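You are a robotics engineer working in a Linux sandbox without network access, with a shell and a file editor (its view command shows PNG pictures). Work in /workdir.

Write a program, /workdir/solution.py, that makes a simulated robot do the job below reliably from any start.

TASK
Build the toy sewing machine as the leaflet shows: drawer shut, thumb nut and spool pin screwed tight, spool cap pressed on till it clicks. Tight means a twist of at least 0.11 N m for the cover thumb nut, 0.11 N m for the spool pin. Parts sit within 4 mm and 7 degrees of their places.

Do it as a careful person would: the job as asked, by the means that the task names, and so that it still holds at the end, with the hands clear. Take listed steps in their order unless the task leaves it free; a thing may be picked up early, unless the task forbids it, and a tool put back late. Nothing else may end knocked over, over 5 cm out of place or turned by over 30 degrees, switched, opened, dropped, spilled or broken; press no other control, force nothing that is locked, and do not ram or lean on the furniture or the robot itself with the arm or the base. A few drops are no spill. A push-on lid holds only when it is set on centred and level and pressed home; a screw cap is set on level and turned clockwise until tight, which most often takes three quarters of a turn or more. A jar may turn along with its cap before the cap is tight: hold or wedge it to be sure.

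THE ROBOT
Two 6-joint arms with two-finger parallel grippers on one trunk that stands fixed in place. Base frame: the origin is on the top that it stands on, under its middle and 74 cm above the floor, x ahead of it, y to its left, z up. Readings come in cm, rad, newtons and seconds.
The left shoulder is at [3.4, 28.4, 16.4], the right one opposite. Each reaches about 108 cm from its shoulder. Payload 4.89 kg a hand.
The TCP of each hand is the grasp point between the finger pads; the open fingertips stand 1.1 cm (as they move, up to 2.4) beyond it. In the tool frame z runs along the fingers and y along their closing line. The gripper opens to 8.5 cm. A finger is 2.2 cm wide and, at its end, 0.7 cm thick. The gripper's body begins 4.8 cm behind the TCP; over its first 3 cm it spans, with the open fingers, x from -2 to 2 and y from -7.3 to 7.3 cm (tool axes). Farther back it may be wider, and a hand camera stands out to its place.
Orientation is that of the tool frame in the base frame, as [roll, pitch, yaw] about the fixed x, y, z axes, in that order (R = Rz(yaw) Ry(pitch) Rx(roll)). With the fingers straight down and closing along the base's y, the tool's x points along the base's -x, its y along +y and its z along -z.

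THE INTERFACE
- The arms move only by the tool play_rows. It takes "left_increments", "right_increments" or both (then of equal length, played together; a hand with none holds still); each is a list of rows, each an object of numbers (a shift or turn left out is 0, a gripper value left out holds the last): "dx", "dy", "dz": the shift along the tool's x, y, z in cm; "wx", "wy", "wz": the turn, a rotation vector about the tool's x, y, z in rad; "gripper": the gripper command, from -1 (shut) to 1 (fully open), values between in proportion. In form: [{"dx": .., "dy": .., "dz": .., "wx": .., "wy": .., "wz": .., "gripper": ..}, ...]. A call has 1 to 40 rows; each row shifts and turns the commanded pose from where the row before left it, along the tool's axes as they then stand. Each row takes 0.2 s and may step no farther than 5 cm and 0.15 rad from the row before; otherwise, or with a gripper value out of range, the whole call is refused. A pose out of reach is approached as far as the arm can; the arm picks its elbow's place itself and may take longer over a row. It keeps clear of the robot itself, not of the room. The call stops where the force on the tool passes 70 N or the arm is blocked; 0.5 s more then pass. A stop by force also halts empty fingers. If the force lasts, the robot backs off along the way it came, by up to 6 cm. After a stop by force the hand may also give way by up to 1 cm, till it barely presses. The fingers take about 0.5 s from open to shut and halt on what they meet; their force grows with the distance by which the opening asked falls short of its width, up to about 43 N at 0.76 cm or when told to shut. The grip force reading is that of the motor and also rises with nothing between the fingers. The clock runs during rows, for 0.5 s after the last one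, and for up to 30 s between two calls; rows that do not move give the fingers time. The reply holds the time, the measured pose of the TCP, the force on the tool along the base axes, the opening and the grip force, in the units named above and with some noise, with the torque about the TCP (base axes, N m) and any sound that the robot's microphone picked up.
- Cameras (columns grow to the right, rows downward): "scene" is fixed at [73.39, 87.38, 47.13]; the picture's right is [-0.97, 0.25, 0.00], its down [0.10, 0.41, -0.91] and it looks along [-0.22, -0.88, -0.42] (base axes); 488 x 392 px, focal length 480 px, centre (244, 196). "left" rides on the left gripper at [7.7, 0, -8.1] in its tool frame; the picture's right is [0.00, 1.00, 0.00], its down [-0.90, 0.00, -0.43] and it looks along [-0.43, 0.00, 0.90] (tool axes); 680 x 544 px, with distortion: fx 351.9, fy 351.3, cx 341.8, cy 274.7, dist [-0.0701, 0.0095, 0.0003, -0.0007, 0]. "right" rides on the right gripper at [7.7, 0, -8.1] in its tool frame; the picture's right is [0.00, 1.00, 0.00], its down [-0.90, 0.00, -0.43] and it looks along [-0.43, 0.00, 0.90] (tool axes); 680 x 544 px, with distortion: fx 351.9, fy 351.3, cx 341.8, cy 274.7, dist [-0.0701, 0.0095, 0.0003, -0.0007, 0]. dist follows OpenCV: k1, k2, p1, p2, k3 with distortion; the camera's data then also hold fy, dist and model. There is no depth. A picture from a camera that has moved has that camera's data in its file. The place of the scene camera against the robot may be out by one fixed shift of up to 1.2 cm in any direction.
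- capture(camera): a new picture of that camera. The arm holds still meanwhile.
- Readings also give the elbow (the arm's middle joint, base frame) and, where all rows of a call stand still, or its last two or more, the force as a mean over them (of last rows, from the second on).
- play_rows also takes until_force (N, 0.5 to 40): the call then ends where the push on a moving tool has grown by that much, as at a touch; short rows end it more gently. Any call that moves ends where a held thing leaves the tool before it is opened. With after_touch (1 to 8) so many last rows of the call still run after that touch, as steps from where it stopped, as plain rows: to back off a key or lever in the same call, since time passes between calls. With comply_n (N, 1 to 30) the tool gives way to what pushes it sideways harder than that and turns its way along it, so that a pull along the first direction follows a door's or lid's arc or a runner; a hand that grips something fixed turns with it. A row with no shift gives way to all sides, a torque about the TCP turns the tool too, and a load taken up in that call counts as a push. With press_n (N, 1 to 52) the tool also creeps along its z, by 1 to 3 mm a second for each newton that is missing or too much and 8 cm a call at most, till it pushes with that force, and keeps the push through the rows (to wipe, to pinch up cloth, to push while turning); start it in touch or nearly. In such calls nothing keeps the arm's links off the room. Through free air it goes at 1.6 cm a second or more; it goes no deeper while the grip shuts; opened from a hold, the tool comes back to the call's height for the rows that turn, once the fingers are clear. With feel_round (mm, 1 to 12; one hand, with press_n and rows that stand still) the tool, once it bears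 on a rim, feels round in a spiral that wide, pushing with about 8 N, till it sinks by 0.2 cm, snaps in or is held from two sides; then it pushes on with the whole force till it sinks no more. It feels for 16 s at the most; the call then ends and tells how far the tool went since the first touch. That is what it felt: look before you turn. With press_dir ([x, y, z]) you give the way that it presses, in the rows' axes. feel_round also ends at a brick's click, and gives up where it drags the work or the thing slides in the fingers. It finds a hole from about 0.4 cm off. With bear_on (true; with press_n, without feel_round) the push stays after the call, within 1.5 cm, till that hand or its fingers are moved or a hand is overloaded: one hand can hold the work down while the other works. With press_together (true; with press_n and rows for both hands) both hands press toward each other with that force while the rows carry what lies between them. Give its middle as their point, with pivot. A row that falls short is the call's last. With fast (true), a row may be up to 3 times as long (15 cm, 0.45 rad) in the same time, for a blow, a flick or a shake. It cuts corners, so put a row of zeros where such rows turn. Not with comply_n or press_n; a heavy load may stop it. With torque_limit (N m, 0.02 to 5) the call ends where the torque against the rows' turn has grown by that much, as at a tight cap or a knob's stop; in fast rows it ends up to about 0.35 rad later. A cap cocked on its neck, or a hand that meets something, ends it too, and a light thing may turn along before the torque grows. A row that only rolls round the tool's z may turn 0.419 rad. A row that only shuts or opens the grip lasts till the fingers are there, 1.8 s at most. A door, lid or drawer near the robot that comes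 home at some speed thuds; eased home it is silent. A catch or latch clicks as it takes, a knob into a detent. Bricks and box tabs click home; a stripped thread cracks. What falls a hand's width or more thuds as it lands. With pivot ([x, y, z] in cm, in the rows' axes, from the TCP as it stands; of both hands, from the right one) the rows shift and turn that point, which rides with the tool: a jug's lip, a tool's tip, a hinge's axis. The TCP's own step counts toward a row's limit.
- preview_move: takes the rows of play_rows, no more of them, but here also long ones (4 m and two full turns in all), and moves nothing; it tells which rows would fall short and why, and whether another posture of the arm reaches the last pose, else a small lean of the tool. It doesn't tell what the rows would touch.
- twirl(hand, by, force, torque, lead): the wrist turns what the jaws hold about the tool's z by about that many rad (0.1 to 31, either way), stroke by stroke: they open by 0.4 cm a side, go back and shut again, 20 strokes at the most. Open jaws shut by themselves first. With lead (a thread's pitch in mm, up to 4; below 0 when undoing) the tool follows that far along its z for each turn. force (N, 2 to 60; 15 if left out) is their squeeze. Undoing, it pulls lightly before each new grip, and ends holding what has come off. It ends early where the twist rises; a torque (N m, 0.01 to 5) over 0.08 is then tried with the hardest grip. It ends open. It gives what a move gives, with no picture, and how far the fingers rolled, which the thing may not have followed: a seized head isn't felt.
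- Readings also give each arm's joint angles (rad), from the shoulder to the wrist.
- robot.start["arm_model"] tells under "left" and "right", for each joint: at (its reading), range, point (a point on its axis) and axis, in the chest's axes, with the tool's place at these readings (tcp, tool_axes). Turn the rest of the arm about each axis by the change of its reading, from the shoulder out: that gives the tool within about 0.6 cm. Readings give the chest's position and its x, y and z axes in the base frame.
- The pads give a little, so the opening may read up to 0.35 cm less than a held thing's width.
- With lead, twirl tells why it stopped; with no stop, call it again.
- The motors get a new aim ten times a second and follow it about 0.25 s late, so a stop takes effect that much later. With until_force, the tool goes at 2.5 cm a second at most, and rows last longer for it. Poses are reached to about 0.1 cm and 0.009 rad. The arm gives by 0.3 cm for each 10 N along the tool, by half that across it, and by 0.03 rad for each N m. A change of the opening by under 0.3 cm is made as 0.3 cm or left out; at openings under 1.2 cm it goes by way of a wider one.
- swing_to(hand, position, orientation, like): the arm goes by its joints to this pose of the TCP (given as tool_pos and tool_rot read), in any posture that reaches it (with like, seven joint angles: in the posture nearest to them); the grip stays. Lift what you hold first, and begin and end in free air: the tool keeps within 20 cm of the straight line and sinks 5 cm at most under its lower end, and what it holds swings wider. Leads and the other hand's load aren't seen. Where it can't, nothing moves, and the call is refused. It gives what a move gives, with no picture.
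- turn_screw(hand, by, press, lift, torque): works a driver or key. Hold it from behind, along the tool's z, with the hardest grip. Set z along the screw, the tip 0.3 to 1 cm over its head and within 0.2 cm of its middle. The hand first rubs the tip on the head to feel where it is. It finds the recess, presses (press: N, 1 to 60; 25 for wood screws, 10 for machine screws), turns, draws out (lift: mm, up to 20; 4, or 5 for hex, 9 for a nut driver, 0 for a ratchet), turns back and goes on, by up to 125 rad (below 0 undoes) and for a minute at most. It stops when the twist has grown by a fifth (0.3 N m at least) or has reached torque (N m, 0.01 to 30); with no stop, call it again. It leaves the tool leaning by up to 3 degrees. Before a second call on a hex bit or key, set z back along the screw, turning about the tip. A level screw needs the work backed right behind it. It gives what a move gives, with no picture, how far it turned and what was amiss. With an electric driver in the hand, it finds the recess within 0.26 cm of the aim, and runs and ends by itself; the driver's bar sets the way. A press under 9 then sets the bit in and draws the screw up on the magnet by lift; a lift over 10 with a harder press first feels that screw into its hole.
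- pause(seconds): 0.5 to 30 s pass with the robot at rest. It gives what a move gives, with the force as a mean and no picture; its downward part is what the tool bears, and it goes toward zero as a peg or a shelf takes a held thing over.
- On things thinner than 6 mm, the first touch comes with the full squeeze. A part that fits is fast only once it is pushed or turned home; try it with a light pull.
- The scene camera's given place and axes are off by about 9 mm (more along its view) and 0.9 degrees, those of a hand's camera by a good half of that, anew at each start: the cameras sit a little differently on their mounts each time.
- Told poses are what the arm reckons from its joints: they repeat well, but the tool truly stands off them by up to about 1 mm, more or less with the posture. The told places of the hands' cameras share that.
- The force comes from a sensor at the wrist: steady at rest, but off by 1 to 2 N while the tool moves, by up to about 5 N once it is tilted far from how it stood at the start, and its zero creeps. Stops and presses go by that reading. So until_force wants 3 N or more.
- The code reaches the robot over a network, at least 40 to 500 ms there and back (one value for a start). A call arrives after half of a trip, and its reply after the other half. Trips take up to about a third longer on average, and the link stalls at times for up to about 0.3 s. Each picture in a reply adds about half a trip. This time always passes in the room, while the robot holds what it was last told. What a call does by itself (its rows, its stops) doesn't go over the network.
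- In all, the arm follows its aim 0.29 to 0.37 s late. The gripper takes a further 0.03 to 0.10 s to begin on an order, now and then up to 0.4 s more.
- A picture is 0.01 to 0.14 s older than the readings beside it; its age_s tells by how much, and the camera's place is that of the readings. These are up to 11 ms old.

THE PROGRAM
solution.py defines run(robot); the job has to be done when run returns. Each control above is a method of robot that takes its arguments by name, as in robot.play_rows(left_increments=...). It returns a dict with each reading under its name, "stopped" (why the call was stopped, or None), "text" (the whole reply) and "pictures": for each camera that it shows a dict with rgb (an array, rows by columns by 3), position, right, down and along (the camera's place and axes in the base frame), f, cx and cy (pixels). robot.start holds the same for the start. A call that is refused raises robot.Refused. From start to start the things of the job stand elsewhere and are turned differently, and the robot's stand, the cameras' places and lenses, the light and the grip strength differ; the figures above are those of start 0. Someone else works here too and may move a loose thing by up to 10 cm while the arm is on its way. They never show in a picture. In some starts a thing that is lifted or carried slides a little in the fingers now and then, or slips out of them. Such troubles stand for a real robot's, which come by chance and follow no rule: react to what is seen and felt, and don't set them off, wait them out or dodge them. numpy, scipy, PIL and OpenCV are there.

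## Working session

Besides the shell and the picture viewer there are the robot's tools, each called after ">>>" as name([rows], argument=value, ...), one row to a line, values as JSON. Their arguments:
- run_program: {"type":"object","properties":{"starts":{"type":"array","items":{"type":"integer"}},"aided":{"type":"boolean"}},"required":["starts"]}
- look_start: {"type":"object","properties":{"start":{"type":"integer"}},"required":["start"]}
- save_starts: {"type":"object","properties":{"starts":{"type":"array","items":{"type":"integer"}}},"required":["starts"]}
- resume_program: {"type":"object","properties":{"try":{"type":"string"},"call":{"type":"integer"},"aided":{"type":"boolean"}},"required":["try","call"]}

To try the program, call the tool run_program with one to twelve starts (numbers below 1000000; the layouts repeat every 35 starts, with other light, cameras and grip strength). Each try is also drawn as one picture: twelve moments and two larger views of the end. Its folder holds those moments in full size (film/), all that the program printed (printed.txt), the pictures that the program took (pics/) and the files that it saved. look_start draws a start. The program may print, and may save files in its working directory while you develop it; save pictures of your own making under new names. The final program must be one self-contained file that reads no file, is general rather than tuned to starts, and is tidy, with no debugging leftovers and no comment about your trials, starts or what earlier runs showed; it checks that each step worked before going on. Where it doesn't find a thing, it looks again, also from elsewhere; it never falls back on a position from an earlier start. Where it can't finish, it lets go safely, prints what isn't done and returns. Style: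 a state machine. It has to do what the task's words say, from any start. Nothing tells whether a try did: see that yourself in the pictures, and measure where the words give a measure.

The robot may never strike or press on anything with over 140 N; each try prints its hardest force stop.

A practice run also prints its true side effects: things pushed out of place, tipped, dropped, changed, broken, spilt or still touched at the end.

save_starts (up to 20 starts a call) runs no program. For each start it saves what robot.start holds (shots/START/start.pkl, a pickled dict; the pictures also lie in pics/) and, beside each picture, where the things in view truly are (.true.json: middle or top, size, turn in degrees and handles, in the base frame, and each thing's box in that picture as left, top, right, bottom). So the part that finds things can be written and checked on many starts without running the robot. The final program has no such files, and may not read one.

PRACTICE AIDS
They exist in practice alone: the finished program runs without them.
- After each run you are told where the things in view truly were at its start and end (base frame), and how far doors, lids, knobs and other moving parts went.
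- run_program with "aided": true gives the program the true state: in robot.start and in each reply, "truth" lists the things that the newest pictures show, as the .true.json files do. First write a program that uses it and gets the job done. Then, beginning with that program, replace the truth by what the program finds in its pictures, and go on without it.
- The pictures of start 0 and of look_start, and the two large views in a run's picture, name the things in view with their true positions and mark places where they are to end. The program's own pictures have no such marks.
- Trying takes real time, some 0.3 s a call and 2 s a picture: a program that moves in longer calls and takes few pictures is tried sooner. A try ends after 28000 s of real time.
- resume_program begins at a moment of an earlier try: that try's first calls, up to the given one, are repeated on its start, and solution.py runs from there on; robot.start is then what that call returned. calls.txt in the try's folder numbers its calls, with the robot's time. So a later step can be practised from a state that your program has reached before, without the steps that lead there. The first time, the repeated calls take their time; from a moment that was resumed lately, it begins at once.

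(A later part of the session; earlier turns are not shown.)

```bash
cd /workdir && cat dev/src/45_colour.py dev/src/50_find.py
```

```text
# -------------------------------------------------------------------- colours

def likeness(tints, paint):
    """How well tints go with a paint, 0 to 1."""
    pale, deep, scatter = (np.float32(v) for v in TINTS[paint])
    way = deep - pale
    miss = tints - pale - np.clip((tints - pale) @ way / (way @ way), 0, 1)[..., None] * way
    return np.exp(-0.5 * dot(miss, miss) / scatter ** 2)


def shades(rgb):
    """Tint and log brightness."""
    logs = np.log(rgb + np.float32(10))
    return np.stack([logs[..., 0] - logs[..., 1], logs[..., 1] - logs[..., 2], logs.mean(-1)], -1)


class Colours:
    """What differs from the mat and the table in a view, at half its size."""

    def __init__(self, view, mat):
        self.view, self.eye = view, view.pose[:3, 3]
        rgb = cv2.pyrDown(view.rgb).astype(np.float32)
        pixels = 2.0 * grid(*map(np.arange, rgb.shape[:2]))[:, None, ::-1]
        flat = cv2.undistortPoints((pixels - view.middle) / view.focal, np.eye(3), np.array(view.lens, float))
        rays = unit(np.c_[flat[:, 0], np.ones(len(flat))]) @ view.pose[:3, :3].T
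        self.ground = self.eye + rays * (self.eye[2] - 0.5) / np.maximum(-rays[:, 2:], 0.02)
        self.size = rgb.shape[:2]
        beyond = (np.abs(put(inv(mat.pose), self.ground)) - MAT.hi)[:, :2].max(1).reshape(self.size)
        self.open = ~self.covered(view.screens, 0.5)
        on_mat, on_table = self.open & (beyond < -1.2), self.open & (beyond > 0.8)
        grey = rgb[on_mat & (rgb.max(2) < 250) & (np.abs(shades(rgb)[..., :2]).max(2) < 0.25)]
        if len(grey) > 5000:
            view.grey[:] = np.median(grey / (grey.mean(1, keepdims=True) + 1), 0)
        rgb /= view.grey
        shade = shades(rgb)
        self.tints = np.ascontiguousarray(shade[..., :2])
        self.like = {paint: likeness(self.tints, paint) for paint in PAINTS}
        self.odd = 1 - np.max([self.like[paint] for paint in ('mat', 'wood', 'pink')], 0)
        self.plain = on_mat | on_table
        strange = []
        for zone, paint in ((on_mat, 'mat'), (on_table, 'wood')):
            near, wide = (shade - self._usual(rgb, zone * self.like[paint], span) for span in (5.5, 13))
            apart = np.dstack([near / np.float32([0.12, 0.16, 0.2]), np.maximum(wide[..., 2], 0) / 0.08])
            strange.append(1 - self.like[paint] ** 0.3 * np.exp(-0.5 * dot(apart, apart)))
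            self.odd[zone] = strange[-1][zone]
        rim = ~self.plain
        self.odd[rim] = (np.minimum(*strange) * (1 - self.like['pink']))[rim]

    def _usual(self, rgb, weight, span):
        """The ground's shade about each pixel, over a span in cm."""
        scale = min(25 / (span * self.view.focal[0] / 2 / self.eye[2]), 1)
        small = cv2.resize(np.dstack([rgb * weight[..., None], weight]) + np.float32(1e-6), None,
                           fx=scale, fy=scale, interpolation=cv2.INTER_AREA)
        small += 0.1 * cv2.blur(small, (25, 25)) + 0.001 * small.mean((0, 1))
        middle = cv2.medianBlur(np.uint8(np.clip(small[..., :3] / small[..., 3:] / 1.2, 0, 255)), 25)
        return shades(cv2.resize(middle * np.float32(1.2), self.size[::-1]))

    def covered(self, bodies, grown):
        coarse = self.ground.reshape(*self.size, 3)[::2, ::2]
        mask = np.any([body.hides(coarse.reshape(-1, 3), self.eye, grown) for body in bodies], 0)
        return cv2.pyrUp(np.float32(mask).reshape(coarse.shape[:2]), dstsize=self.size[::-1]) > 0.3

    def evidence(self, known):
        """How much each pixel counts: not where a known body explains it."""
        weight = np.where(self.plain, 1, np.maximum(self.odd, 0.3)) * self.open
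        for body in known:
            mask = self.covered([body], 0.25)
            own = [self.like[PAINTS[p]][mask] ** 0.2 for p in set(body.shape.paints)]
            weight[mask] *= 0 if body.shape is LEAFLET else (1 - np.max(own, 0)) * self.odd[mask]
        return weight.astype(np.float32)


class Volume:
    """For each paint, how well the views agree that a spot lies in a thing of that paint."""

    STEP = 0.4

    def __init__(self, views, known, paints, lo, hi):
        self.lo = np.array(lo, np.float32)
        axes = [np.arange(a, b, self.STEP) for a, b in zip(lo, hi)]
        self.size = nx, ny, nz = [len(a) for a in axes]
        coarse = grid(*[a[0] + 2 * self.STEP * np.arange(len(a) // 2 + 1) for a in axes[:2]], axes[2])
        totals = np.zeros((len(paints) + 1, nx, ny * nz), np.float32)
        for view in views:
            colours = view.colours
            weight = colours.evidence(known)
            pixels, inside = view.project(coarse)
            maps = [cv2.pyrUp(np.float32(np.where(inside, p / 2, -1e5)).reshape(nx // 2 + 1, -1, nz))
                    [:nx, :ny].reshape(nx, -1) for p in pixels.T]
            images = [weight * colours.odd * (1 + colours.like.get(p, 1)) / 2 for p in paints] + [weight]
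            for total, image in zip(totals, images):
                total += cv2.remap(np.float32(image), *maps, cv2.INTER_LINEAR)
        self.of = {p: (total / (totals[-1] + 0.8)).reshape(self.size) ** 2 for p, total in zip(paints, totals)}
        self.seen = totals[-1].reshape(self.size)[..., 0] > 0.8
        self.plan = grid(*axes[:2], [0]).reshape(nx, ny, 3)

    def patches(self, mask, width):
        """The portions of a mask over the plan that are at least so wide."""
        disc = cv2.getStructuringElement(cv2.MORPH_ELLIPSE, [int(width / self.STEP) | 1] * 2)
        return cv2.morphologyEx(np.uint8(mask), cv2.MORPH_OPEN, disc) > 0

    def at(self, paint, points):
        cells = np.moveaxis(((points - self.lo) / self.STEP + 0.5).astype(int), -1, 0)
        return self.of[paint].ravel()[np.ravel_multi_index(cells, self.size, mode='clip')]

    def peaks(self, paint, radius, allowed, count):
        """The middles of the most distinct blobs of a paint."""
        inner, outer = (cv2.GaussianBlur(self.of[paint], (0, 0), k * radius / self.STEP) for k in (0.55, 1.9))
        blob = ndimage.uniform_filter1d(inner - 1.1 * outer, 3, axis=2)
        plan, found = blob.max(2) * allowed, []
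        while len(found) < count and plan.max() > 0.01:
            i, j = np.unravel_index(plan.argmax(), plan.shape)
            found.append(self.lo + self.STEP * np.array([i, j, blob[i, j].argmax()]))
            cv2.circle(plan, (int(j), int(i)), int((1.2 + radius) / self.STEP), 0, -1)
        return found

    def guesses(self, part, place, mat):
        """Unlike poses in which a part fills the blob at a place: lying flat, leaning, or raised."""
        dice, shape = np.random.default_rng(0), part.shape
        some = np.linspace(0, len(shape.skin) - 1, 100).astype(int)
        skin, normals = shape.skin[some] - part.heart, shape.normals[some]
        probes = np.vstack([skin - 0.1 * normals, skin + 0.7 * normals]).astype(np.float32)

        def fill(frames, raised):
            points = put(frames.astype(np.float32), probes)
            sunk = (ground(mat, points[:, :100]) - points[:, :100, 2]).max(1) + 0.12
            lift = np.maximum(sunk, 0) if raised else sunk
            frames[:, 2, 3] += lift
            points[..., 2] += lift[:, None]
            values = self.at(part.paint, points)
            return values[:, :100].mean(1) - 0.6 * values[:, 100:].mean(1)

        found = []
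        for leaning, raised, count in ((0, False, 10), (1, False, 10), (1, True, 4)):
            axes = rot(dice.uniform(0, 7, (72, 1)) * EZ) @ np.tile(SQUARE_TURNS, (3, 1, 1))
            give = np.r_[[part.girth] * 3, leaning, leaning, 1]
            frames = nudged(pose(place, axes), dice.normal(0, 0.3, (72, 6)) * give)
            score = fill(frames, raised)
            for size in np.geomspace(0.5, 0.03, 70):
                tried = nudged(frames, dice.normal(0, size, (72, 6)) * give)
                new = fill(tried, raised)
                frames[new > score], score = tried[new > score], np.maximum(new, score)
            found.append(part.distinct(frames[np.argsort(-score)] @ pose(-part.heart), count))
        return np.vstack(found)


def ground(mat, points):
    """The height of the mat or the table under points."""
    local = np.abs((points - mat.pose[:3, 3]) @ mat.pose[:3, :2])
    return MAT.hi[2] * ((local[..., 0] < MAT.hi[0]) & (local[..., 1] < MAT.hi[1]))


def paint_support(shape, poses, views, others=()):
    """For each pose, how well the pictures' colours go with the shape's paints."""
    some = np.linspace(0, len(shape.skin) - 1, 150).astype(int)
    normals = shape.normals[some] @ np.swapaxes(poses[:, :3, :3], 1, 2)
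    points = put(poses, shape.skin[some])
    total, count = np.zeros((2, len(poses)))
    for view in views:
        facing = dot(normals, unit(view.pose[:3, 3] - points))
        weight = facing * (facing > 0.35) * view.sees(points.reshape(-1, 3), others).reshape(facing.shape)
        tints = shades(sample(view.rgb, view.project(points)[0]) / view.grey)[..., :2]
        for paint in set(shape.paints[some]):
            own = shape.paints[some] == paint
            total += (likeness(tints[:, own], PAINTS[paint]) ** 0.2 * weight[:, own]).sum(1)
        count += weight.sum(1)
    return total / (count + 1)


# ------------------------------------------------------------ finding things

def yellowness(views, points):
    """How yellow points look on average; wood is yellow, the mat and paper are not."""
    total, count = np.zeros((2, len(points)))
    for view in views:
        seen = view.sees(points)
        _, green, blue = np.log(sample(view.rgb, view.project(points[seen])[0]) + 12.0).T
        total[seen] += np.clip(green - blue, -0.05, 0.3)
        count[seen] += 1
    return (total + 0.02) / (count + 0.1)


def find_oblong(image, corner, step, size, yaws, rim=3.0):
    """The level pose of the oblong that stands out most from its rim in a plan of the table."""
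    half = int((np.hypot(*size) / 2 + 1.5 * rim) / step)
    cells = grid(*[np.arange(-half, half + 1) * step] * 2, [0])
    best = -np.inf, None
    for yaw in yaws:
        out = (np.abs(cells @ rot(EZ * yaw))[:, :2] - np.array(size) / 2).max(1).reshape(2 * half + 1, -1)
        kernel = np.clip(-out / step, -1, 1) * (out < rim) * (out > -2 * rim)
        kernel = np.where(kernel > 0, kernel / kernel[kernel > 0].sum(), kernel / -kernel[kernel < 0].sum())
        score = cv2.filter2D(image, -1, kernel, borderType=cv2.BORDER_REPLICATE)
        if score.max() > best[0]:
            cell = np.unravel_index(score.argmax(), score.shape)
            best = score.max(), pose(corner + step * np.r_[cell, 0], rot(EZ * yaw))
    return best[1]


def find_mat_and_base(views, mounts):
    """Find the mat and the base on it, and set the cameras' mounts right by them."""
    xs, ys = spread(15, 85, 0.5), spread(-65, 65, 0.5)
    plan = [yellowness(views, grid(xs, ys, [z])).reshape(len(xs), -1) for z in (1, 3.2)]
    mat = Body(MAT, find_oblong(-plan[0], [xs[0], ys[0], 0], 0.5, (29, 76), spread(-0.6, 0.6, 0.015)))
    on_mat = mat.distance(grid(xs, ys, [1]), 3).reshape(len(xs), -1) < 0.5
    place = find_oblong(np.where(on_mat, plan[1], np.median(plan[1][on_mat])), [xs[0], ys[0], 1], 0.5,
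                        (12.5, 22.5), spread(-1.56, 1.56, 0.04))
    base = Body(Shape(Box((-6, 6), (-11, 11), (0, 3.2), 'wood'), step=0.7), place)
    adjust([([mat], LEVEL), ([base], LEVEL)], views, radii=(20, 16, 13, 10, 8, 6), mounts=mounts)
    either = base.pose @ pose(axes=rot([0 * EZ, np.pi * EZ]))
    base = Body(BASE, either[np.argmax(edge_support(BASE, either, views, blur=2)[0])])
    adjust([([mat], LEVEL), ([base], LEVEL)], views, radii=(6, 4, 3, 2, 2), mounts=mounts)
    return mat, base


def find_leaflet(views, mat):
    """Find the leaflet by its lower edge, which stands on the table behind the mat."""
    xs, ys = spread(-45, -15, 0.5), spread(-50, 50, 0.5)
    plan = yellowness(views, put(mat.pose, grid(xs, ys, [0.5]))).reshape(len(xs), -1)
    plan[-2:] = np.percentile(plan, 80)
    white = np.percentile(plan, 80) - np.pad(plan, ((0, 10), (0, 0)), 'edge')
    guesses = grid(spread(-35, -14.5, 0.5), spread(-25, 25, 0.5), spread(-0.36, 0.36, 0.03))
    probes = np.vstack([grid([-1], spread(-20, 20, 2), [1]), grid([1], spread(-20, 20, 2), [-1]),
                        grid([-1, -2, -3], [-20, 20], [1]), grid([-1, -2, -3], [-23, 23], [-1])])
    x, y, yaw = guesses.T[..., None]
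    x, y = (x + probes[:, 0] * np.cos(yaw) - probes[:, 1] * np.sin(yaw),
            y + probes[:, 0] * np.sin(yaw) + probes[:, 1] * np.cos(yaw))
    score = ndimage.map_coordinates(white, [2 * (x - xs[0]), 2 * (y - ys[0])], order=1) @ probes[:, 2]
    best = guesses[np.argsort(-score)[:40:5]]
    poses = mat.pose @ pose(best * [1, 1, 0], rot(best * EZ)) @ LEAFLET_LEAN
    poses, support, _ = refine(LEAFLET, poses, views, radii=(14, 10, 7, 5, 3, 2), give=LEVEL)
    return Body(LEAFLET, poses[np.argmax(support)]), support.max()


def best_views(views, place, count):
    """A few views that show a place from near and from different sides."""
    showing, chosen = [v for v in views if v.sees(place[None])[0]], []
    sights = np.reshape([v.pose[:3, 3] - place for v in showing], (-1, 3))
    cost = np.log(norm(sights))
    for _ in range(min(count, len(showing))):
        best = np.argmin(cost)
        chosen.append(showing[best])
        cost += 0.4 * np.exp(12 * (unit(sights) @ unit(sights[best]) - 1))
        cost[best] = np.inf
    return chosen


def hovering(shape, poses, others):
    """How far poses stand off the table and the other bodies; below 0 they are sunk into one."""
    points = put(poses, shape.skin[::3])
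    gaps = np.min([points[..., 2]] + [body.distance(points, 1) for body in others if body.shape is MAT], 0).min(1)
    for body in others:
        gaps = np.minimum(gaps, np.maximum(body.distance(points, 1).min(1), 0))
    return gaps


def settled(shape, frame, others):
    """A pose set square to the level and down on what is beneath it."""
    up = SQUARE_TURNS[:, 2] @ frame[:3, :3].T
    middle = pose(put(frame, shape.centre[None])[0])
    frame = middle @ pose(axes=swing(up[np.argmax(up[:, 2])], EZ)) @ inv(middle) @ frame
    return shifted(frame, -EZ * hovering(shape, frame[None], others))


def best_fit(part, poses, views, others, reach=0.5, rounds=2):
    """The best pose at rest that guesses and their lookalikes lead to, and its score from 0 to 1."""
    kept = poses[:0]
    for _ in range(rounds):
        poses = np.vstack([kept, hunt(part.shape, poses, views, others, reach)])
        poses, edges, seen = refine(part.shape, poses, views, others, (4, 3, 2))
        resting = 0.55 + 0.45 * np.exp(-0.5 * (hovering(part.shape, poses, others) / 0.27) ** 2)
        score = edges * resting * paint_support(part.shape, poses, views, others)
        order = np.argsort(-(score - 0.45 * score.max()) * seen)
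        best = part.distinct(poses[order], 2)
        poses = np.vstack([best[0] @ part.lookalikes, best[1:]])
        kept = np.array([*best, *[settled(part.shape, frame, others) for frame in poses]])
        if score.max() < 0.1:
            break
    return best[0], score[order[0]]


def find_rings(part, views, mat, lo, hi, count):
    """Upright poses at which the views show circles like a round part's top."""
    step, found = 0.1, []
    xs, ys = (np.arange(a, b, 2 * step) for a, b in zip(lo[:2], hi[:2]))
    cells = grid(*[np.arange(-20, 21) * step] * 2).reshape(41, 41, 2) @ [1j, 1]
    rims = {r for r, z, _ in part.shape.pieces[0].profile if r > 0 and z > part.shape.hi[2] - 0.01}
    kernel = sum(np.exp(-0.5 * ((abs(cells) - r) / step) ** 2) / r for r in rims) * np.exp(2j * np.angle(cells))
    for floor in (0, MAT.hi[2]):
        plan, total = grid(xs, ys, [floor + part.shape.hi[2]]), 0
        for view in views:
            pixels, inside = view.project(plan)
            pixels = cv2.pyrUp(np.float32(np.where(inside[:, None], pixels, -1e5)).reshape(len(xs), -1, 2))
            image = cv2.remap(view.rgb, pixels, None, cv2.INTER_LINEAR)
            gx, gy = (cv2.Sobel(image, cv2.CV_32F, a, 1 - a, scale=1 / 8) for a in (1, 0))
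            xx, xy, yy = dot(gx, gx), dot(gx, gy), dot(gy, gy)
            total += np.array([(xx - yy) / (xx + yy + 40), 2 * xy / (xx + yy + 40), pixels[..., 0] > 0])
        score = sum(cv2.filter2D(t / (total[2] + 1), -1, k) for t, k in zip(total, (kernel.real, kernel.imag)))
        score = score[::2, ::2] * (ground(mat, plan) == floor).reshape(len(xs), -1)
        for i, j in zip(*np.nonzero((score == ndimage.maximum_filter(score, 15)) & (score > 0))):
            found.append((-score[i, j], xs[i], ys[j], floor))
    return pose(np.reshape(sorted(found), (-1, 4))[:count, 1:])


def overlap(one, another):
    """Whether two bodies take up much of the same room."""
    if norm(one.centre - another.centre) > one.shape.reach + another.shape.reach:
        return False
    return any((a.distance(b.skin[::3], 1) < 0.1).mean() > 0.42 for a, b in ((one, another), (another, one)))


class Search:
    """Looks for parts in a set of views, keeping every sighting until the best ones fit together."""

    SURE, LEAST = 0.3, 0.18

    def __init__(self, views, names, bodies):
        self.views, self.names, self.mat = views, names, bodies['mat']
        self.known = [body for name, body in bodies.items() if name not in names]
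        self.sightings, self.tried = [], {name: [] for name in names}

    def best(self, least):
        """For as many parts as may be, a sighting that clashes with no better one."""
        chosen = {}
        for score, name, body in sorted(self.sightings, key=lambda s: -s[0] * s[2].shape.reach ** 0.3):
            if score > least and name not in chosen and not any(overlap(body, b) for b in chosen.values()):
                chosen[name] = body
        return chosen

    def consider(self, name, poses, rivals=True, **options):
        part = PARTS[name]
        views = best_views(self.views, put(poses[0], part.heart[None])[0], 6)
        if not views:
            return
        fitted, score = best_fit(part, poses, views, self.known, **options)
        body = Body(part.shape, fitted)
        if score < 0.13 or any((b.distance(body.skin[::3], 1) < -0.3).mean() > 0.3 for b in self.known):
            return
        self.sightings.append((score, name, body))
        if rivals:
            self.consider_rivals(body)

    def consider_rivals(self, body):
        """Try the other parts of about that size in a body's place."""
        for name in self.names:
            part = PARTS[name]
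            if part.shape is not body.shape and np.abs(part.shape.size - body.shape.size).max() < 1.1:
                turned = pose(body.centre, body.pose[:3, :3] @ SQUARE_TURNS) @ pose(-part.shape.centre)
                self.consider(name, part.distinct(turned, 6), rivals=False)

    def scan(self, lo, hi, counts):
        """Try the blobs between two corners, more of them in each round, for the parts still in doubt."""
        for view in self.views:
            view.colours = view.colours or Colours(view, self.mat)
        for count in counts:
            sure = self.best(self.SURE)
            wanted = [PARTS[name] for name in self.names if name not in sure]
            if not wanted:
                break
            known = [body for body in self.known if body is not self.mat] + list(sure.values())
            volume = Volume(self.views, known, sorted({part.paint for part in wanted}), lo, hi)
            for part in wanted:
                if part.paint == 'any' and not self.tried[part.name]:
                    for upright in find_rings(part, self.views, self.mat, lo, hi, 3):
                        self.consider(part.name, upright[None], reach=0.3)
                for place in volume.peaks(part.paint, part.girth, volume.seen, count):
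                    if part.name in self.best(self.SURE) or any(norm(place - p) < 0.5 for p in self.tried[part.name]):
                        continue
                    self.tried[part.name].append(place)
                    self.consider(part.name, volume.guesses(part, place, self.mat))
        return self.best(self.LEAST)


def find_clutter(views, mat, known):
    """Posts that stand for whatever wide thing, such as a cloth, lies on the table beside the mat."""
    for view in views:
        view.colours = Colours(view, mat)
    spots = put(mat.pose, grid(spread(-34, 20, 1), spread(-70, 70, 1), [3]))
    total, count = np.zeros((2, len(spots)))
    for view in views:
        seen = view.sees(spots, known)
        plain = np.max([view.colours.like[paint] for paint in ('mat', 'wood', 'pink', 'brown', 'cream')], 0)
        total[seen] += sample(np.float32(plain < 0.3), view.project(spots[seen])[0] / 2)
        count[seen] += 1
    odd = ((total > 0.5 * count + 0.6) & (mat.distance(spots, 9) > 3)).reshape(55, -1)
    wide = ndimage.binary_opening(ndimage.binary_closing(odd), np.ones((7, 7)))
    posts = [peg(x, y, 3, 0, 8, 'yellow') for x, y, _ in spots.reshape(55, -1, 3)[::4, ::4][wide[::4, ::4]]]
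    return Body(Shape(*posts, step=3), pose()) if posts else None
```

```bash
cd /workdir && cat dev/src/60_room.py dev/src/70_grips.py
```

```text
# ------------------------------------------------------------- ways and views

class Trouble(Exception):
    """A step did not go as planned."""


def other(hand):
    return HANDS[1 - HANDS.index(hand)]


def stance(hand, x, y, z, yaw=0.0, lean=0.0):
    """A tool pose given for the left hand; the right hand takes its mirror image."""
    side = 1 if hand == 'left' else -1
    return pose([x, side * y, z], rot(-lean * EY) @ rot(side * yaw * EZ) @ DOWN)


class Room:
    """What stands where, and how the hands get about without touching it."""

    AMPLE = 2.0
    PARKED = (40, 31, 52)

    def __init__(self, rig):
        self.rig, self.bodies = rig, {}
        self.loads = {}     # hand: (name, its pose in the tool)

    def without(self, *names):
        """The bodies but the named ones, with each load where its hand now has it."""
        for hand, (name, held) in self.loads.items():
            self.bodies[name].pose = self.rig.tool(hand) @ held
        return [body for name, body in self.bodies.items() if name not in names]

    def clearance(self, points, margins, bodies, table=0.0):
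        """For each set of points, the room that it leaves to the table and the bodies."""
        room = np.minimum((points[..., 2] - margins).min(1) - table, self.AMPLE)
        limit = self.AMPLE + np.max(margins)
        lo, hi = points.min(1) - limit, points.max(1) + limit
        for body in bodies:
            corners = put(body.pose, grid(*zip(body.shape.lo, body.shape.hi)))
            near = ((lo < corners.max(0)) & (hi > corners.min(0))).all(1) & (room > -1)
            if near.any():
                room[near] = np.minimum(room[near], (body.distance(points[near], limit) - margins).min(1))
        return room

    def hand_room(self, tools, gap, bodies, table=0.0, rough=False):
        probes = hand_probes(hand_shape(gap), rough)
        return np.concatenate([self.clearance(put(some, probes[:, :3]), probes[:, 3], bodies, table)
                               for some in np.array_split(tools, 1 + len(tools) * len(probes) // 100000)])

    def balls(self, hand, tools):
        """For tool poses: joint angles, centres and radii of the arm's balls, and the room that it leaves itself."""
        joints, centres, slack = self.rig.arms[hand].posture(tools)
        extra = hand_balls(self.rig.gap(hand))
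        centres, radii = np.hstack([centres, put(tools, extra[:, :3])]), np.r_[Arm.RADII, extra[:, 3]]
        folded = norm(centres[:, 1:9, None] - centres[:, None, 27:]) - radii[1:9, None] - radii[27:] - 3.1
        trunk = np.maximum(np.abs(centres[..., 1]) - 7, centres[..., 0] - 5.5) - radii
        return joints, centres, radii, np.min([15 * slack, folded.min((1, 2)), trunk.min(1)], 0)

    def arm_room(self, hand, tools, bodies, beside=None):
        """The room that the arm leaves to the bodies and to the other arm, and its joint angles."""
        joints, centres, radii, room = self.balls(hand, tools)
        room = np.minimum(room, self.clearance(centres[:, :len(Arm.RADII)], Arm.RADII, bodies))
        beside = self.rig.tool(other(hand)) if beside is None else beside
        _, far_centres, far_radii, _ = self.balls(other(hand), beside[None])
        for centre, radius in zip(far_centres[0], far_radii):
            room = np.minimum(room, (norm(centres - centre) - radii).min(1) - radius - 1.5)
        return room, joints

    def way_room(self, hand, tools):
        """The room along a way for the arm, the hand and what it holds."""
        name, held = self.loads.get(hand, (None, None))
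        bodies = self.without(name)
        arm, joints = self.arm_room(hand, tools, bodies)
        arm[1:][np.abs(np.diff(joints, axis=0)).max(1) > 0.6] = -9
        rooms = [arm, self.hand_room(tools, self.rig.gap(hand), bodies)]
        if name:
            rooms.append(self.clearance(put(tools @ held, thinned(SHAPES[name].skin, 0.6)), 0.1, bodies))
        return np.array(rooms)

    def detours(self, start, end):
        """Lists of corners from start to end, the plainest first."""
        def raised(tool, height):
            return shifted(tool, EZ * max(height - tool[2, 3], 0))

        yield [end]
        top = max(start[2, 3], end[2, 3])
        for height in top + np.array([0, 3, 6, 10, 15, 21, 28]):
            yield [raised(start, height), raised(end, height), end]
        dice = np.random.default_rng(0)
        for _ in range(20):
            first, last = (shifted(tool, dice.uniform(3, 24) * unit(dice.normal(0.5 * EZ - tool[:3, 2], 0.3)))
                           for tool in (start, end))
            place = (start[:3, 3] + end[:3, 3]) / 2 * EY + dice.uniform([42, -15, 22], [62, 15, 42])
            yield [first, last, end]
            yield [first, pose(place, start[:3, :3]), pose(place, end[:3, :3]), last, end]

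    def route(self, hand, end, least):
        """Corners of a clear way to a tool pose, or None."""
        arm, start = self.rig.arms[hand], self.rig.tool(hand)
        ends = np.array([start, end])
        at_ends = np.hstack([self.way_room(hand, tool[None]) for tool in ends])
        if at_ends[0, 1] < min(0, at_ends[0, 0]):
            return None
        best = least, None
        for corners in self.detours(start, end):
            tools = np.vstack([arm.between(a, b, 1.5) for a, b in itertools.pairwise([start, *corners])])
            away = norm(tools[:, None, :3, 3] - ends[:, :3, 3])
            wanted = np.minimum((at_ends[:, None] - 0.15 + 0.3 * np.maximum(away - 5, 0)).min(-1), 1.3)
            room = self.way_room(hand, tools)
            worst = room[room < wanted].min(initial=self.AMPLE)
            if worst > best[0]:
                best = worst, corners
            if worst == self.AMPLE:
                break
        return best[1]

    def go(self, hand, end, still=2, ask=True):
        """Take a hand to a pose by a clear way.  If need be, ask the other hand to make way."""
        ask = ask and other(hand) not in self.loads
        corners = self.route(hand, end, 1.0 if ask else 0.1)
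        if corners is None and ask:
            with contextlib.suppress(Trouble):
                self.park(other(hand))
            corners = self.route(hand, end, 0.1)
        if corners is None:
            raise Trouble(f'no clear way for the {hand} hand')
        rows = []
        for a, b in itertools.pairwise([self.rig.aims[hand], *corners]):
            if norm(twist_between(a, b)) > 1e-4:
                rows += [*self.rig.arms[hand].between(a, b, 3.0 if hand in self.loads else 4.5), b]
        stopped = self.rig.follow(hand, rows, still=still)
        if stopped or norm(twist_between(self.rig.tool(hand), end) * np.repeat([1, 15], 3)) > 1.2:
            raise Trouble(f'the {hand} hand fell short: {stopped}')

    def yielded(self, hand):
        """Where a hand is once it has made way, if it may."""
        return self.rig.tool(hand) if hand in self.loads else stance(hand, *self.PARKED)

    def park(self, hand):
        parked = stance(hand, *self.PARKED)
        if norm(twist_between(self.rig.tool(hand), parked)) > 1:
            self.go(hand, parked, still=0, ask=False)

    def shape_hand(self, hand, gap):
        """Set an empty hand's opening, higher up if the fingers have no room for that."""
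        if abs(gap - self.rig.gap(hand)) > 0.1:
            tools = shifted(self.rig.tool(hand), spread(0, 18, 2)[:, None] * EZ)
            rooms = [self.hand_room(tools, each, self.without()) for each in spread(self.rig.gap(hand), gap, 1.5)]
            first = np.argmax(np.min(rooms, 0) > 0.6)
            if first:
                self.go(hand, tools[first], still=0)
            self.rig.grip(hand, gap)

    def leaflet_shift(self, goal):
        """The shift along the mat that brings the leaflet's middle as near to a y as its way is clear."""
        leaflet = self.bodies['leaflet']
        side = np.sign(goal - leaflet.centre[1])
        shifts = spread(0, goal - leaflet.centre[1], 0.5)[:, None] * self.bodies['mat'].pose[:3, 1]
        heights = spread(0, LEAFLET.hi[2], 2)
        foot = put(leaflet.pose, grid([0], [side * LEAFLET.hi[1]], heights)) * [1, 1, 0] + EZ
        room = self.clearance(foot + shifts[:, None], np.minimum(heights / 2, 5), self.without('leaflet', 'mat'), -9)
        return shifts[np.argmin(np.r_[room[1:] > 0.6, False])]

    def viewpoints(self, hand, points, eyes, away, rise):
        """Tool poses that show points well and from another side than eyes did, with their worth.

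        Away and rise are the spans of the camera's distance and of its angle above the level.
        """
        dice, count, target = np.random.default_rng(len(eyes)), 3000, points.mean(0)
        up, around = dice.uniform(*rise, count), dice.uniform(0, 2 * np.pi, count)
        side = np.c_[np.cos(up) * np.cos(around), np.cos(up) * np.sin(around), np.sin(up)]
        far = dice.uniform(*away, count)
        lean = np.cross(side, EZ) * dice.uniform(-1.1, 0.2, (count, 1)) + dice.normal(0, 0.15, (count, 3)) * [1, 1, 0]
        axes = rot(lean) @ rot(dice.uniform(-np.pi, np.pi, (count, 1)) * EZ) @ DOWN
        tools = pose(target + side * far[:, None], axes) @ pose(-CAMERA_PLACE)
        local = put(inv(tools @ pose(CAMERA_PLACE, rot(-EY * CAMERA_LEAN))), points)
        high, wide = local[..., 0] / np.abs(local[..., 2]), np.abs(local[..., 1] / local[..., 2])
        framed = (local[..., 2] > 0) & (high < 0.68) & (wide < 0.85) & (high > np.where(wide < 0.3, -0.5, -0.1))
        worth = 2 * framed.mean(1) - 0.5 * dot(lean, lean) - 0.5 * np.log(far / away[0])
        balls = hand_balls(self.rig.gap(hand))
        worth -= 0.15 * np.maximum(5 - (put(tools, balls[:, :3])[..., 2] - balls[:, 3]).min(1), 0)
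        if len(eyes):
            worth -= np.max(side @ unit(np.array(eyes) - target).T, 1).clip(0, 1) ** 2
        bodies = self.without()
        pick = np.argsort(-worth)[:1500]
        room, joints = self.arm_room(hand, tools[pick], bodies, self.yielded(other(hand)))
        turn = np.abs(joints - self.rig.arms[hand].posture(self.rig.tool(hand)[None])[0])
        worth[pick] -= 9 * (room < 1.2) + 0.04 * turn.sum(1) + 0.006 * norm(self.rig.tool(hand)[:3, 3] - target)
        pick = pick[np.argsort(-worth[pick])[:400]]
        worth[pick] -= 9 * (self.hand_room(tools[pick], self.rig.gap(hand), bodies, rough=True) < 1.8)
        pick = pick[np.argsort(-worth[pick])[:100]]
        for gap in (self.rig.gap(hand), 2):
            worth[pick] -= 9 * (self.hand_room(tools[pick], gap, bodies) < 1.5)
        sights = np.repeat(target + side[pick] * far[pick, None], len(points), 0), np.tile(points, (len(pick), 1))
        seen = framed[pick].ravel()
        for body in bodies + [self.rig.body(other(hand))] * (other(hand) in self.loads):
            outside = np.tile(body.distance(points, 1) > 0.1, len(pick))
            seen &= ~(outside & body.shape.hides(*(put(inv(body.pose), p) for p in sights[::-1]), 0.1))
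        worth[pick] += 2 * (seen.reshape(len(pick), -1) * 1.0 - framed[pick]).mean(1)
        return [(worth[i], hand, tools[i]) for i in pick[np.argsort(-worth[pick])[:4]] if worth[i] > -3]

    def look(self, points, views=(), hands=HANDS, away=(14, 22), rise=(0.55, 1.2)):
        """Picture points from another side than the views did.  Gives a list of that view, or of none."""
        eyes = [view.pose[:3, 3] for view in views]
        for spans in ((away, rise), ((away[1], 1.6 * away[1]), (rise[0], 1.5))):
            choices = [choice for hand in hands for choice in self.viewpoints(hand, points, eyes, *spans)]
            for _, hand, tool in sorted(choices, key=lambda choice: -choice[0]):
                with contextlib.suppress(Trouble):
                    self.go(hand, tool)
                    return [self.rig.look(hand)]
                dbg('look: no way', hand)
        return []


# ---------------------------------------------------------------------- grips

STANDOFF, HOVER, LET_GO = 3.0, 1.2, 0.8


@dataclass(eq=False)
class Grip:
    tool: np.ndarray      # the tool's pose in the part's frame
    width: float
    cost: float
    axial: bool           # whether the tool's z runs down the part's own


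@functools.lru_cache(None)
def grips(part):
    """The ways in which a hand can hold a part; the firmer, the less they cost."""
    found, palm = [], Shape(PALM)
    for pinch in part.pinches:
        patch = grid(*[spread(a, b, 0.1) for a, b in zip(pinch.lo, pinch.hi)])
        tip, fingers = finger_tip(pinch.width), hand_probes(hand_shape(pinch.width + LET_GO), True)
        ahead = -EZ if pinch.axis[2] == 0 else -EY
        sides = (1,) if part.round and pinch.axis[2] == 0 else (1, -1)
        asides, depths = (0, -0.45, 0.45), (-0.1, 0.15, 0.38, 0.6, 0.85, 1.3)
        if len(patch) < 25:
            asides, depths = (0, -0.25, 0.25, -0.5, 0.5), (-0.1, 0.03, 0.15, 0.27, 0.42, 0.6, 0.85, 1.3)
        for (rank, aim), side, angle in itertools.product(
                enumerate(pinch.aims or [patch.mean(0)]), sides, np.arange(24) * np.pi / 12):
            axes = np.array([np.cross(side * pinch.axis, ahead), side * pinch.axis, ahead]).T @ rot(angle * EY)
            for aside, deep in itertools.product(asides, depths):
                tool = pose(aim, axes) @ pose((aside, 0, deep - tip))
                touch = put(inv(tool), patch)[:, [0, 2]] - [0, tip]
                touch = touch[(np.abs(touch - [0, -1.85]) < [1.05, 1.8]).all(1)]
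                if len(touch) < 5 or (part.shape.distance(put(tool, fingers[:, :3])) - fingers[:, 3]).min() < 0.12:
                    continue
                if palm.distance(put(inv(tool), part.shape.skin[::2])).min() < 0.35:
                    continue
                across, along = np.abs(touch.mean(0))
                cost = 0.2 / norm(touch.std(0)) + 0.2 / along + 0.4 * across + max(along - 1.3, 0)
                found.append(Grip(tool, pinch.width, cost + 0.25 * rank + pinch.cost, angle == aside == pinch.cost == 0))
    return found


def backed(tools, by):
    return tools @ pose(-by * EZ)


@dataclass
class Plan:
    hand: str
    grip: Grip
    opening: float
    start: np.ndarray     # the part's pose where it is taken
    end: np.ndarray       # and where it is let go
    path: np.ndarray      # from there to where it hovers before
    final: bool           # whether it goes to its seat
    cost: float


class Planner:
    """Chooses the hand and the grip that take a part to its seat, or else to a better place for a new grip."""

    FIRM = ('mat', 'base', 'holders')

    def __init__(self, room, part, seated, failed):
        self.room, self.part, self.failed = room, part, failed
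        self.body, self.others = room.bodies[part.name], room.without(part.name)
        self.way = room.bodies['base'].pose[:3, :3] @ part.way
        self.short = part.short if part.finish == 'shut' else 0
        self.firm = [room.bodies[name] for name in (*self.FIRM, *seated)]
        self.loose = [body for body in self.others if body not in self.firm]
        self.kept_free = [] if 'drawer' in seated else [Body(DRAWER_WAY, room.bodies['base'].pose)]

    def plan(self, seat, aside=False):
        """The best next move.  With aside, the part is only to be laid on a free spot."""
        choice = every = grips(self.part)
        for hand, (_, held) in self.room.loads.items():
            axial = abs(held[2, 2]) > 0.99 and norm(held[:2, 3]) < 0.5
            choice = [Grip(inv(held), round(self.room.rig.gap(hand), 1), 0, axial)]
        ends = self.part.variants(shifted(seat, self.short * self.way))
        best = None if aside else self.search(list(filter(self.seats, choice)), ends)
        if best and best.cost < 4.5:
            return best
        some = [grip for i, grip in enumerate(every) if grip.axial or i * 0.618034 % 1 * len(every) < 700]
        holding = np.array([grip.cost for grip in some])
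        ahead = np.where(list(map(self.seats, some)), 1.4 * holding + self.rough_costs(some, ends).min(2), np.inf)
        for rests in filter(len, self.rests(seat)):
            onward = np.zeros(len(rests))
            if not aside:
                there = self.rough_costs(some, rests)
                onward = np.minimum((there + ahead[..., None]).min((0, 1)), 12) + 0.7 * (1 + len(self.failed))
                ahead = np.minimum(ahead, holding + (there + onward).min(2))
            move = self.search(choice, rests, onward)
            if move and not (best and best.cost < move.cost):
                best = move
            if best and best.cost < (3 if aside else 7.5):
                break
        return best

    def seats(self, grip):
        """Whether a grip will do for the last move."""
        return grip.axial or self.part.finish != 'screw'

    def rests(self, seat):
        """Sets of poses on free spots of the mat: the right way up, a quarter turn from it, and as the part lies."""
        shape, mat = self.part.shape, self.room.bodies['mat']
        around = [body for body in self.others if body is not mat] + self.kept_free
        spots = put(mat.pose, grid(spread(-11, 11, 1), spread(-34, 34, 1), [1.5]))
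        free = np.min([body.distance(spots, 9) for body in around], 0)
        worth, places = free - 0.06 * norm(spots - self.body.centre) - 0.15 * np.abs(spots[:, 0] - 52), []
        for _ in range(4):
            places.append(spots[np.argmax(worth)])
            worth[norm(spots - places[-1]) < 7] = -np.inf
        squat = shape.size[2] < 1.2 * shape.size[0] and self.part.round and seat[2, 2] > 0.9
        for axes in (rot([0 * EX] + [0.35 * EX, -0.35 * EX] * bool(squat)) @ self.part.seat[:3, :3],
                     rot(np.array([EX, -EX, EY, -EY]) * np.pi / 2) @ self.part.seat[:3, :3],
                     settled(shape, self.part.variants(self.body.pose)[0], [mat])[:3, :3]):
            axes = (SPINS[::2, None, :3, :3] @ axes).reshape(-1, 3, 3)
            poses = pose(np.array(places)[:, None], axes).reshape(-1, 4, 4) @ pose(-shape.centre)
            poses[:, 2, 3] += MAT.hi[2] - put(poses, shape.skin)[..., 2].min(1)
            points = put(poses, shape.skin[::4])
            yield poses[(self.room.clearance(points, 0, around) > 0.8) & (ground(mat, points) > 0).all(1)]

    def arm_costs(self, tools, slack=0.0):
        """For each hand, the cost of its arm's posture at tool poses."""
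        costs = []
        for hand in HANDS:
            room, joints = self.room.arm_room(hand, tools, self.others, self.room.yielded(other(hand)))
            strain = (np.abs(joints - [0, 0.2, 1.7, 1.57, 1.57, 0]) / [1.9, 1.5, 1.5, 1.9, 1.5, 4.4]) ** 4
            costs.append(np.where(room > 0.3 - slack, strain.sum(1) + 0.3 * (Room.AMPLE - room) ** 2, np.inf))
        return np.array(costs)

    def hand_costs(self, tools, width, rough=False):
        """The cost of the hand's leaning and of its coming near other things as it opens or shuts."""
        firm = np.minimum(*[self.room.hand_room(tools, width + by, self.firm, 0, rough) for by in (0, LET_GO)])
        lean = np.arccos(np.clip(-tools[:, 2, 2], -1, 1))
        costs = np.where(firm > 0.11, 0.012 / np.maximum(firm, 0.1) ** 2, np.inf)
        some = np.isfinite(costs)
        if some.any():
            loose = self.room.hand_room(tools[some], width + LET_GO, self.loose, -9, rough)
            costs[some] += np.where(loose > 0.05, 0.25 / np.maximum(loose, 0.05) - 0.125, np.inf)
        return costs + lean ** 2 + 0.3 * lean ** 4 + 2 * tools[:, 2, 1] ** 2

    def rough_costs(self, choice, frames):
        """For each hand, grip and pose of the part, about the least that holding it there may cost."""
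        tools = frames @ np.array([grip.tool for grip in choice])[:, None]
        costs = np.full((2, *tools.shape[:2]), np.inf)
        some = tools[..., 2, 2] < 0.03
        if some.any():
            _, first, alike = np.unique(np.round(tools[some][:, :3, :2].reshape(-1, 6) * 30), True, True, axis=0)
            costs[:, some] = self.arm_costs(tools[some][first], 0.3)[:, alike.ravel()]
        widths = np.array([grip.width for grip in choice])[:, None]
        for width in np.unique(widths):
            some = np.isfinite(costs).any(0) & (widths == width)
            if some.any():
                costs[:, some] += self.hand_costs(tools[some], width, rough=True)
        return costs

    def true_costs(self, grip, frames, rough, path, onward=0.0):
        """For each hand, the least cost of holding the part at one of these poses, and that pose."""
        which = np.unique([i for row in rough for i in np.argsort(row)[:48] if np.isfinite(row[i])])
        frames, onward = frames[which], np.broadcast_to(onward, len(frames))[which]
        tools = frames @ grip.tool
        costs = self.hand_costs(tools, grip.width) + 0.3 * (norm(unit(path)[:2]) - tools[:, :2, 0] @ unit(path)[:2])
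        costs += onward + 5 * (1 - np.abs(frames[:, 2, :3]).max(1))
        for plan in self.failed:
            costs += 0.6 * (np.trace(inv(plan.start @ plan.grip.tool) @ tools, axis1=1, axis2=2) > 3.7)
        along = np.vstack([tools, backed(tools, STANDOFF / 2), backed(tools, STANDOFF), shifted(tools, path)])
        clear = self.room.hand_room(along[len(tools):], grip.width + LET_GO, self.others).reshape(3, -1).min(0)
        costs = np.where(clear > 0.1, costs, np.inf) + self.arm_costs(along).reshape(2, 4, -1).max(1)
        return costs.min(1), frames[costs.argmin(1)]

    def search(self, choice, ends, onward=0.0):
        """The best move to one of the ends: to the seat, or to rests with the cost of going on from each."""
        starts, final = self.part.variants(self.body.pose), np.isscalar(onward)
        path = self.way * (self.part.depth - self.short + HOVER) if final else EZ * HOVER
        if not (choice and len(ends)):
            return None
        held = np.where([hand in self.room.loads for hand in HANDS], 0, np.inf)
        taking = held[:, None, None] if self.room.loads else self.rough_costs(choice, starts)
        possible = np.isfinite(taking).any((0, 2))
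        if not possible.any():
            return None
        choice, taking = list(itertools.compress(choice, possible)), taking[:, possible]
        leaving = self.rough_costs(choice, ends) + onward
        holding = np.array([grip.cost * (1 + 0.4 * final) for grip in choice])
        bounds, best = holding + (taking.min(2) + leaving.min(2)).min(0), None
        for count, i in enumerate(np.argsort(bounds)[:700]):
            if not bounds[i] + 0.02 * count < (best.cost if best else np.inf):
                break
            take, start = ((held, [self.body.pose] * 2) if self.room.loads
                           else self.true_costs(choice[i], starts, taking[:, i], EZ * STANDOFF))
            if np.isinf(take).all():
                continue
            leave, end = self.true_costs(choice[i], ends, leaving[:, i], path, onward)
            for hand, cost, *poses in zip(HANDS, holding[i] + take + leave, start, end):
                if cost < (best.cost if best else np.inf):
                    best = Plan(hand, choice[i], 0, *poses, path, final, cost)
        if best:
            best.opening = self.widest(best)
        return best

    def widest(self, plan):
        """The widest opening of some that leaves the hand room on its way in."""
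        tools = backed(plan.start @ plan.grip.tool, np.linspace(0, STANDOFF, 4)[:, None])
        gaps = np.minimum(plan.grip.width + np.array([2.0, 1.4, LET_GO]), OPEN)
        rooms = np.array([[self.room.hand_room(tools, gap, bodies, table).min()
                           for bodies, table in ((self.firm, 0), (self.loose, -9))] for gap in gaps])
        return gaps[np.argmax((rooms >= np.minimum(rooms[-1] - 0.02, 0.5)).all(1))]


def touches(room, hands, points, push, stroke, names, besides=(), costs=0.0):
    """Poses from which shut fingertips can push on one of the points, the best first, as (hand, pose).

    All along the stroke the hand has to clear all but the named bodies, and the other hand at each of besides.
    """
    bodies = room.without(*names)
    leans = grid(*[[0, -0.2, 0.2, -0.45, 0.45]] * 2, [0])
    axes = (room.bodies['base'].pose[:3, :3] @ rot(leans)[:, None] @ SPINS[::6, :3, :3] @ DOWN).reshape(-1, 3, 3)
    tips = put(pose(axes=axes), grid([-1.1, 1.1], [-0.75, 0.75], finger_tip(0) - np.array([0, 1.0])))
    middle = tips.mean(1)
    front = middle + push * ((tips - middle[:, None]) @ push).max(1)[:, None]
    tools = pose(points[:, None] - front, axes).reshape(-1, 4, 4)
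    along = np.vstack([shifted(tools, by * push) for by in (-HOVER, stroke)])
    free = room.hand_room(along, 0, bodies).reshape(2, -1).min(0)
    probes = hand_probes(hand_shape(0), False)
    probes = probes[probes[:, 2] < finger_tip(0) - 3.6]
    free = np.minimum(free, room.clearance(put(tools, probes[:, :3]), probes[:, 3], [room.bodies[n] for n in names]))
    worth = 2 * np.minimum(free, 0.9) - np.arccos(np.minimum(-tools[:, 2, 2], 1)) - 9 * (free < 0.12)
    worth -= np.repeat(costs * np.ones(len(points)), len(axes))
    found = []
    for hand in hands:
        rooms, joints = room.arm_room(hand, along[:len(tools)], room.without(), room.yielded(other(hand)))
        for beside in besides or [room.yielded(other(hand))]:
            rooms = np.minimum(rooms, room.arm_room(hand, along, bodies, beside)[0].reshape(2, -1).min(0))
        total = worth + 0.5 * rooms - 9 * (rooms < 0.3) - 0.1 * np.abs(joints[:, 5])
        for _ in range(8):
            best = np.argmax(total)
            found += [(total[best], hand, along[best])] * bool(total[best] > -3)
            total -= 0.3 * (norm(tools[:, :3, 3] - tools[best, :3, 3]) < 3) + 9 * (np.arange(len(tools)) == best)
    return [choice[1:] for choice in sorted(found, key=lambda choice: -choice[0])]
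```

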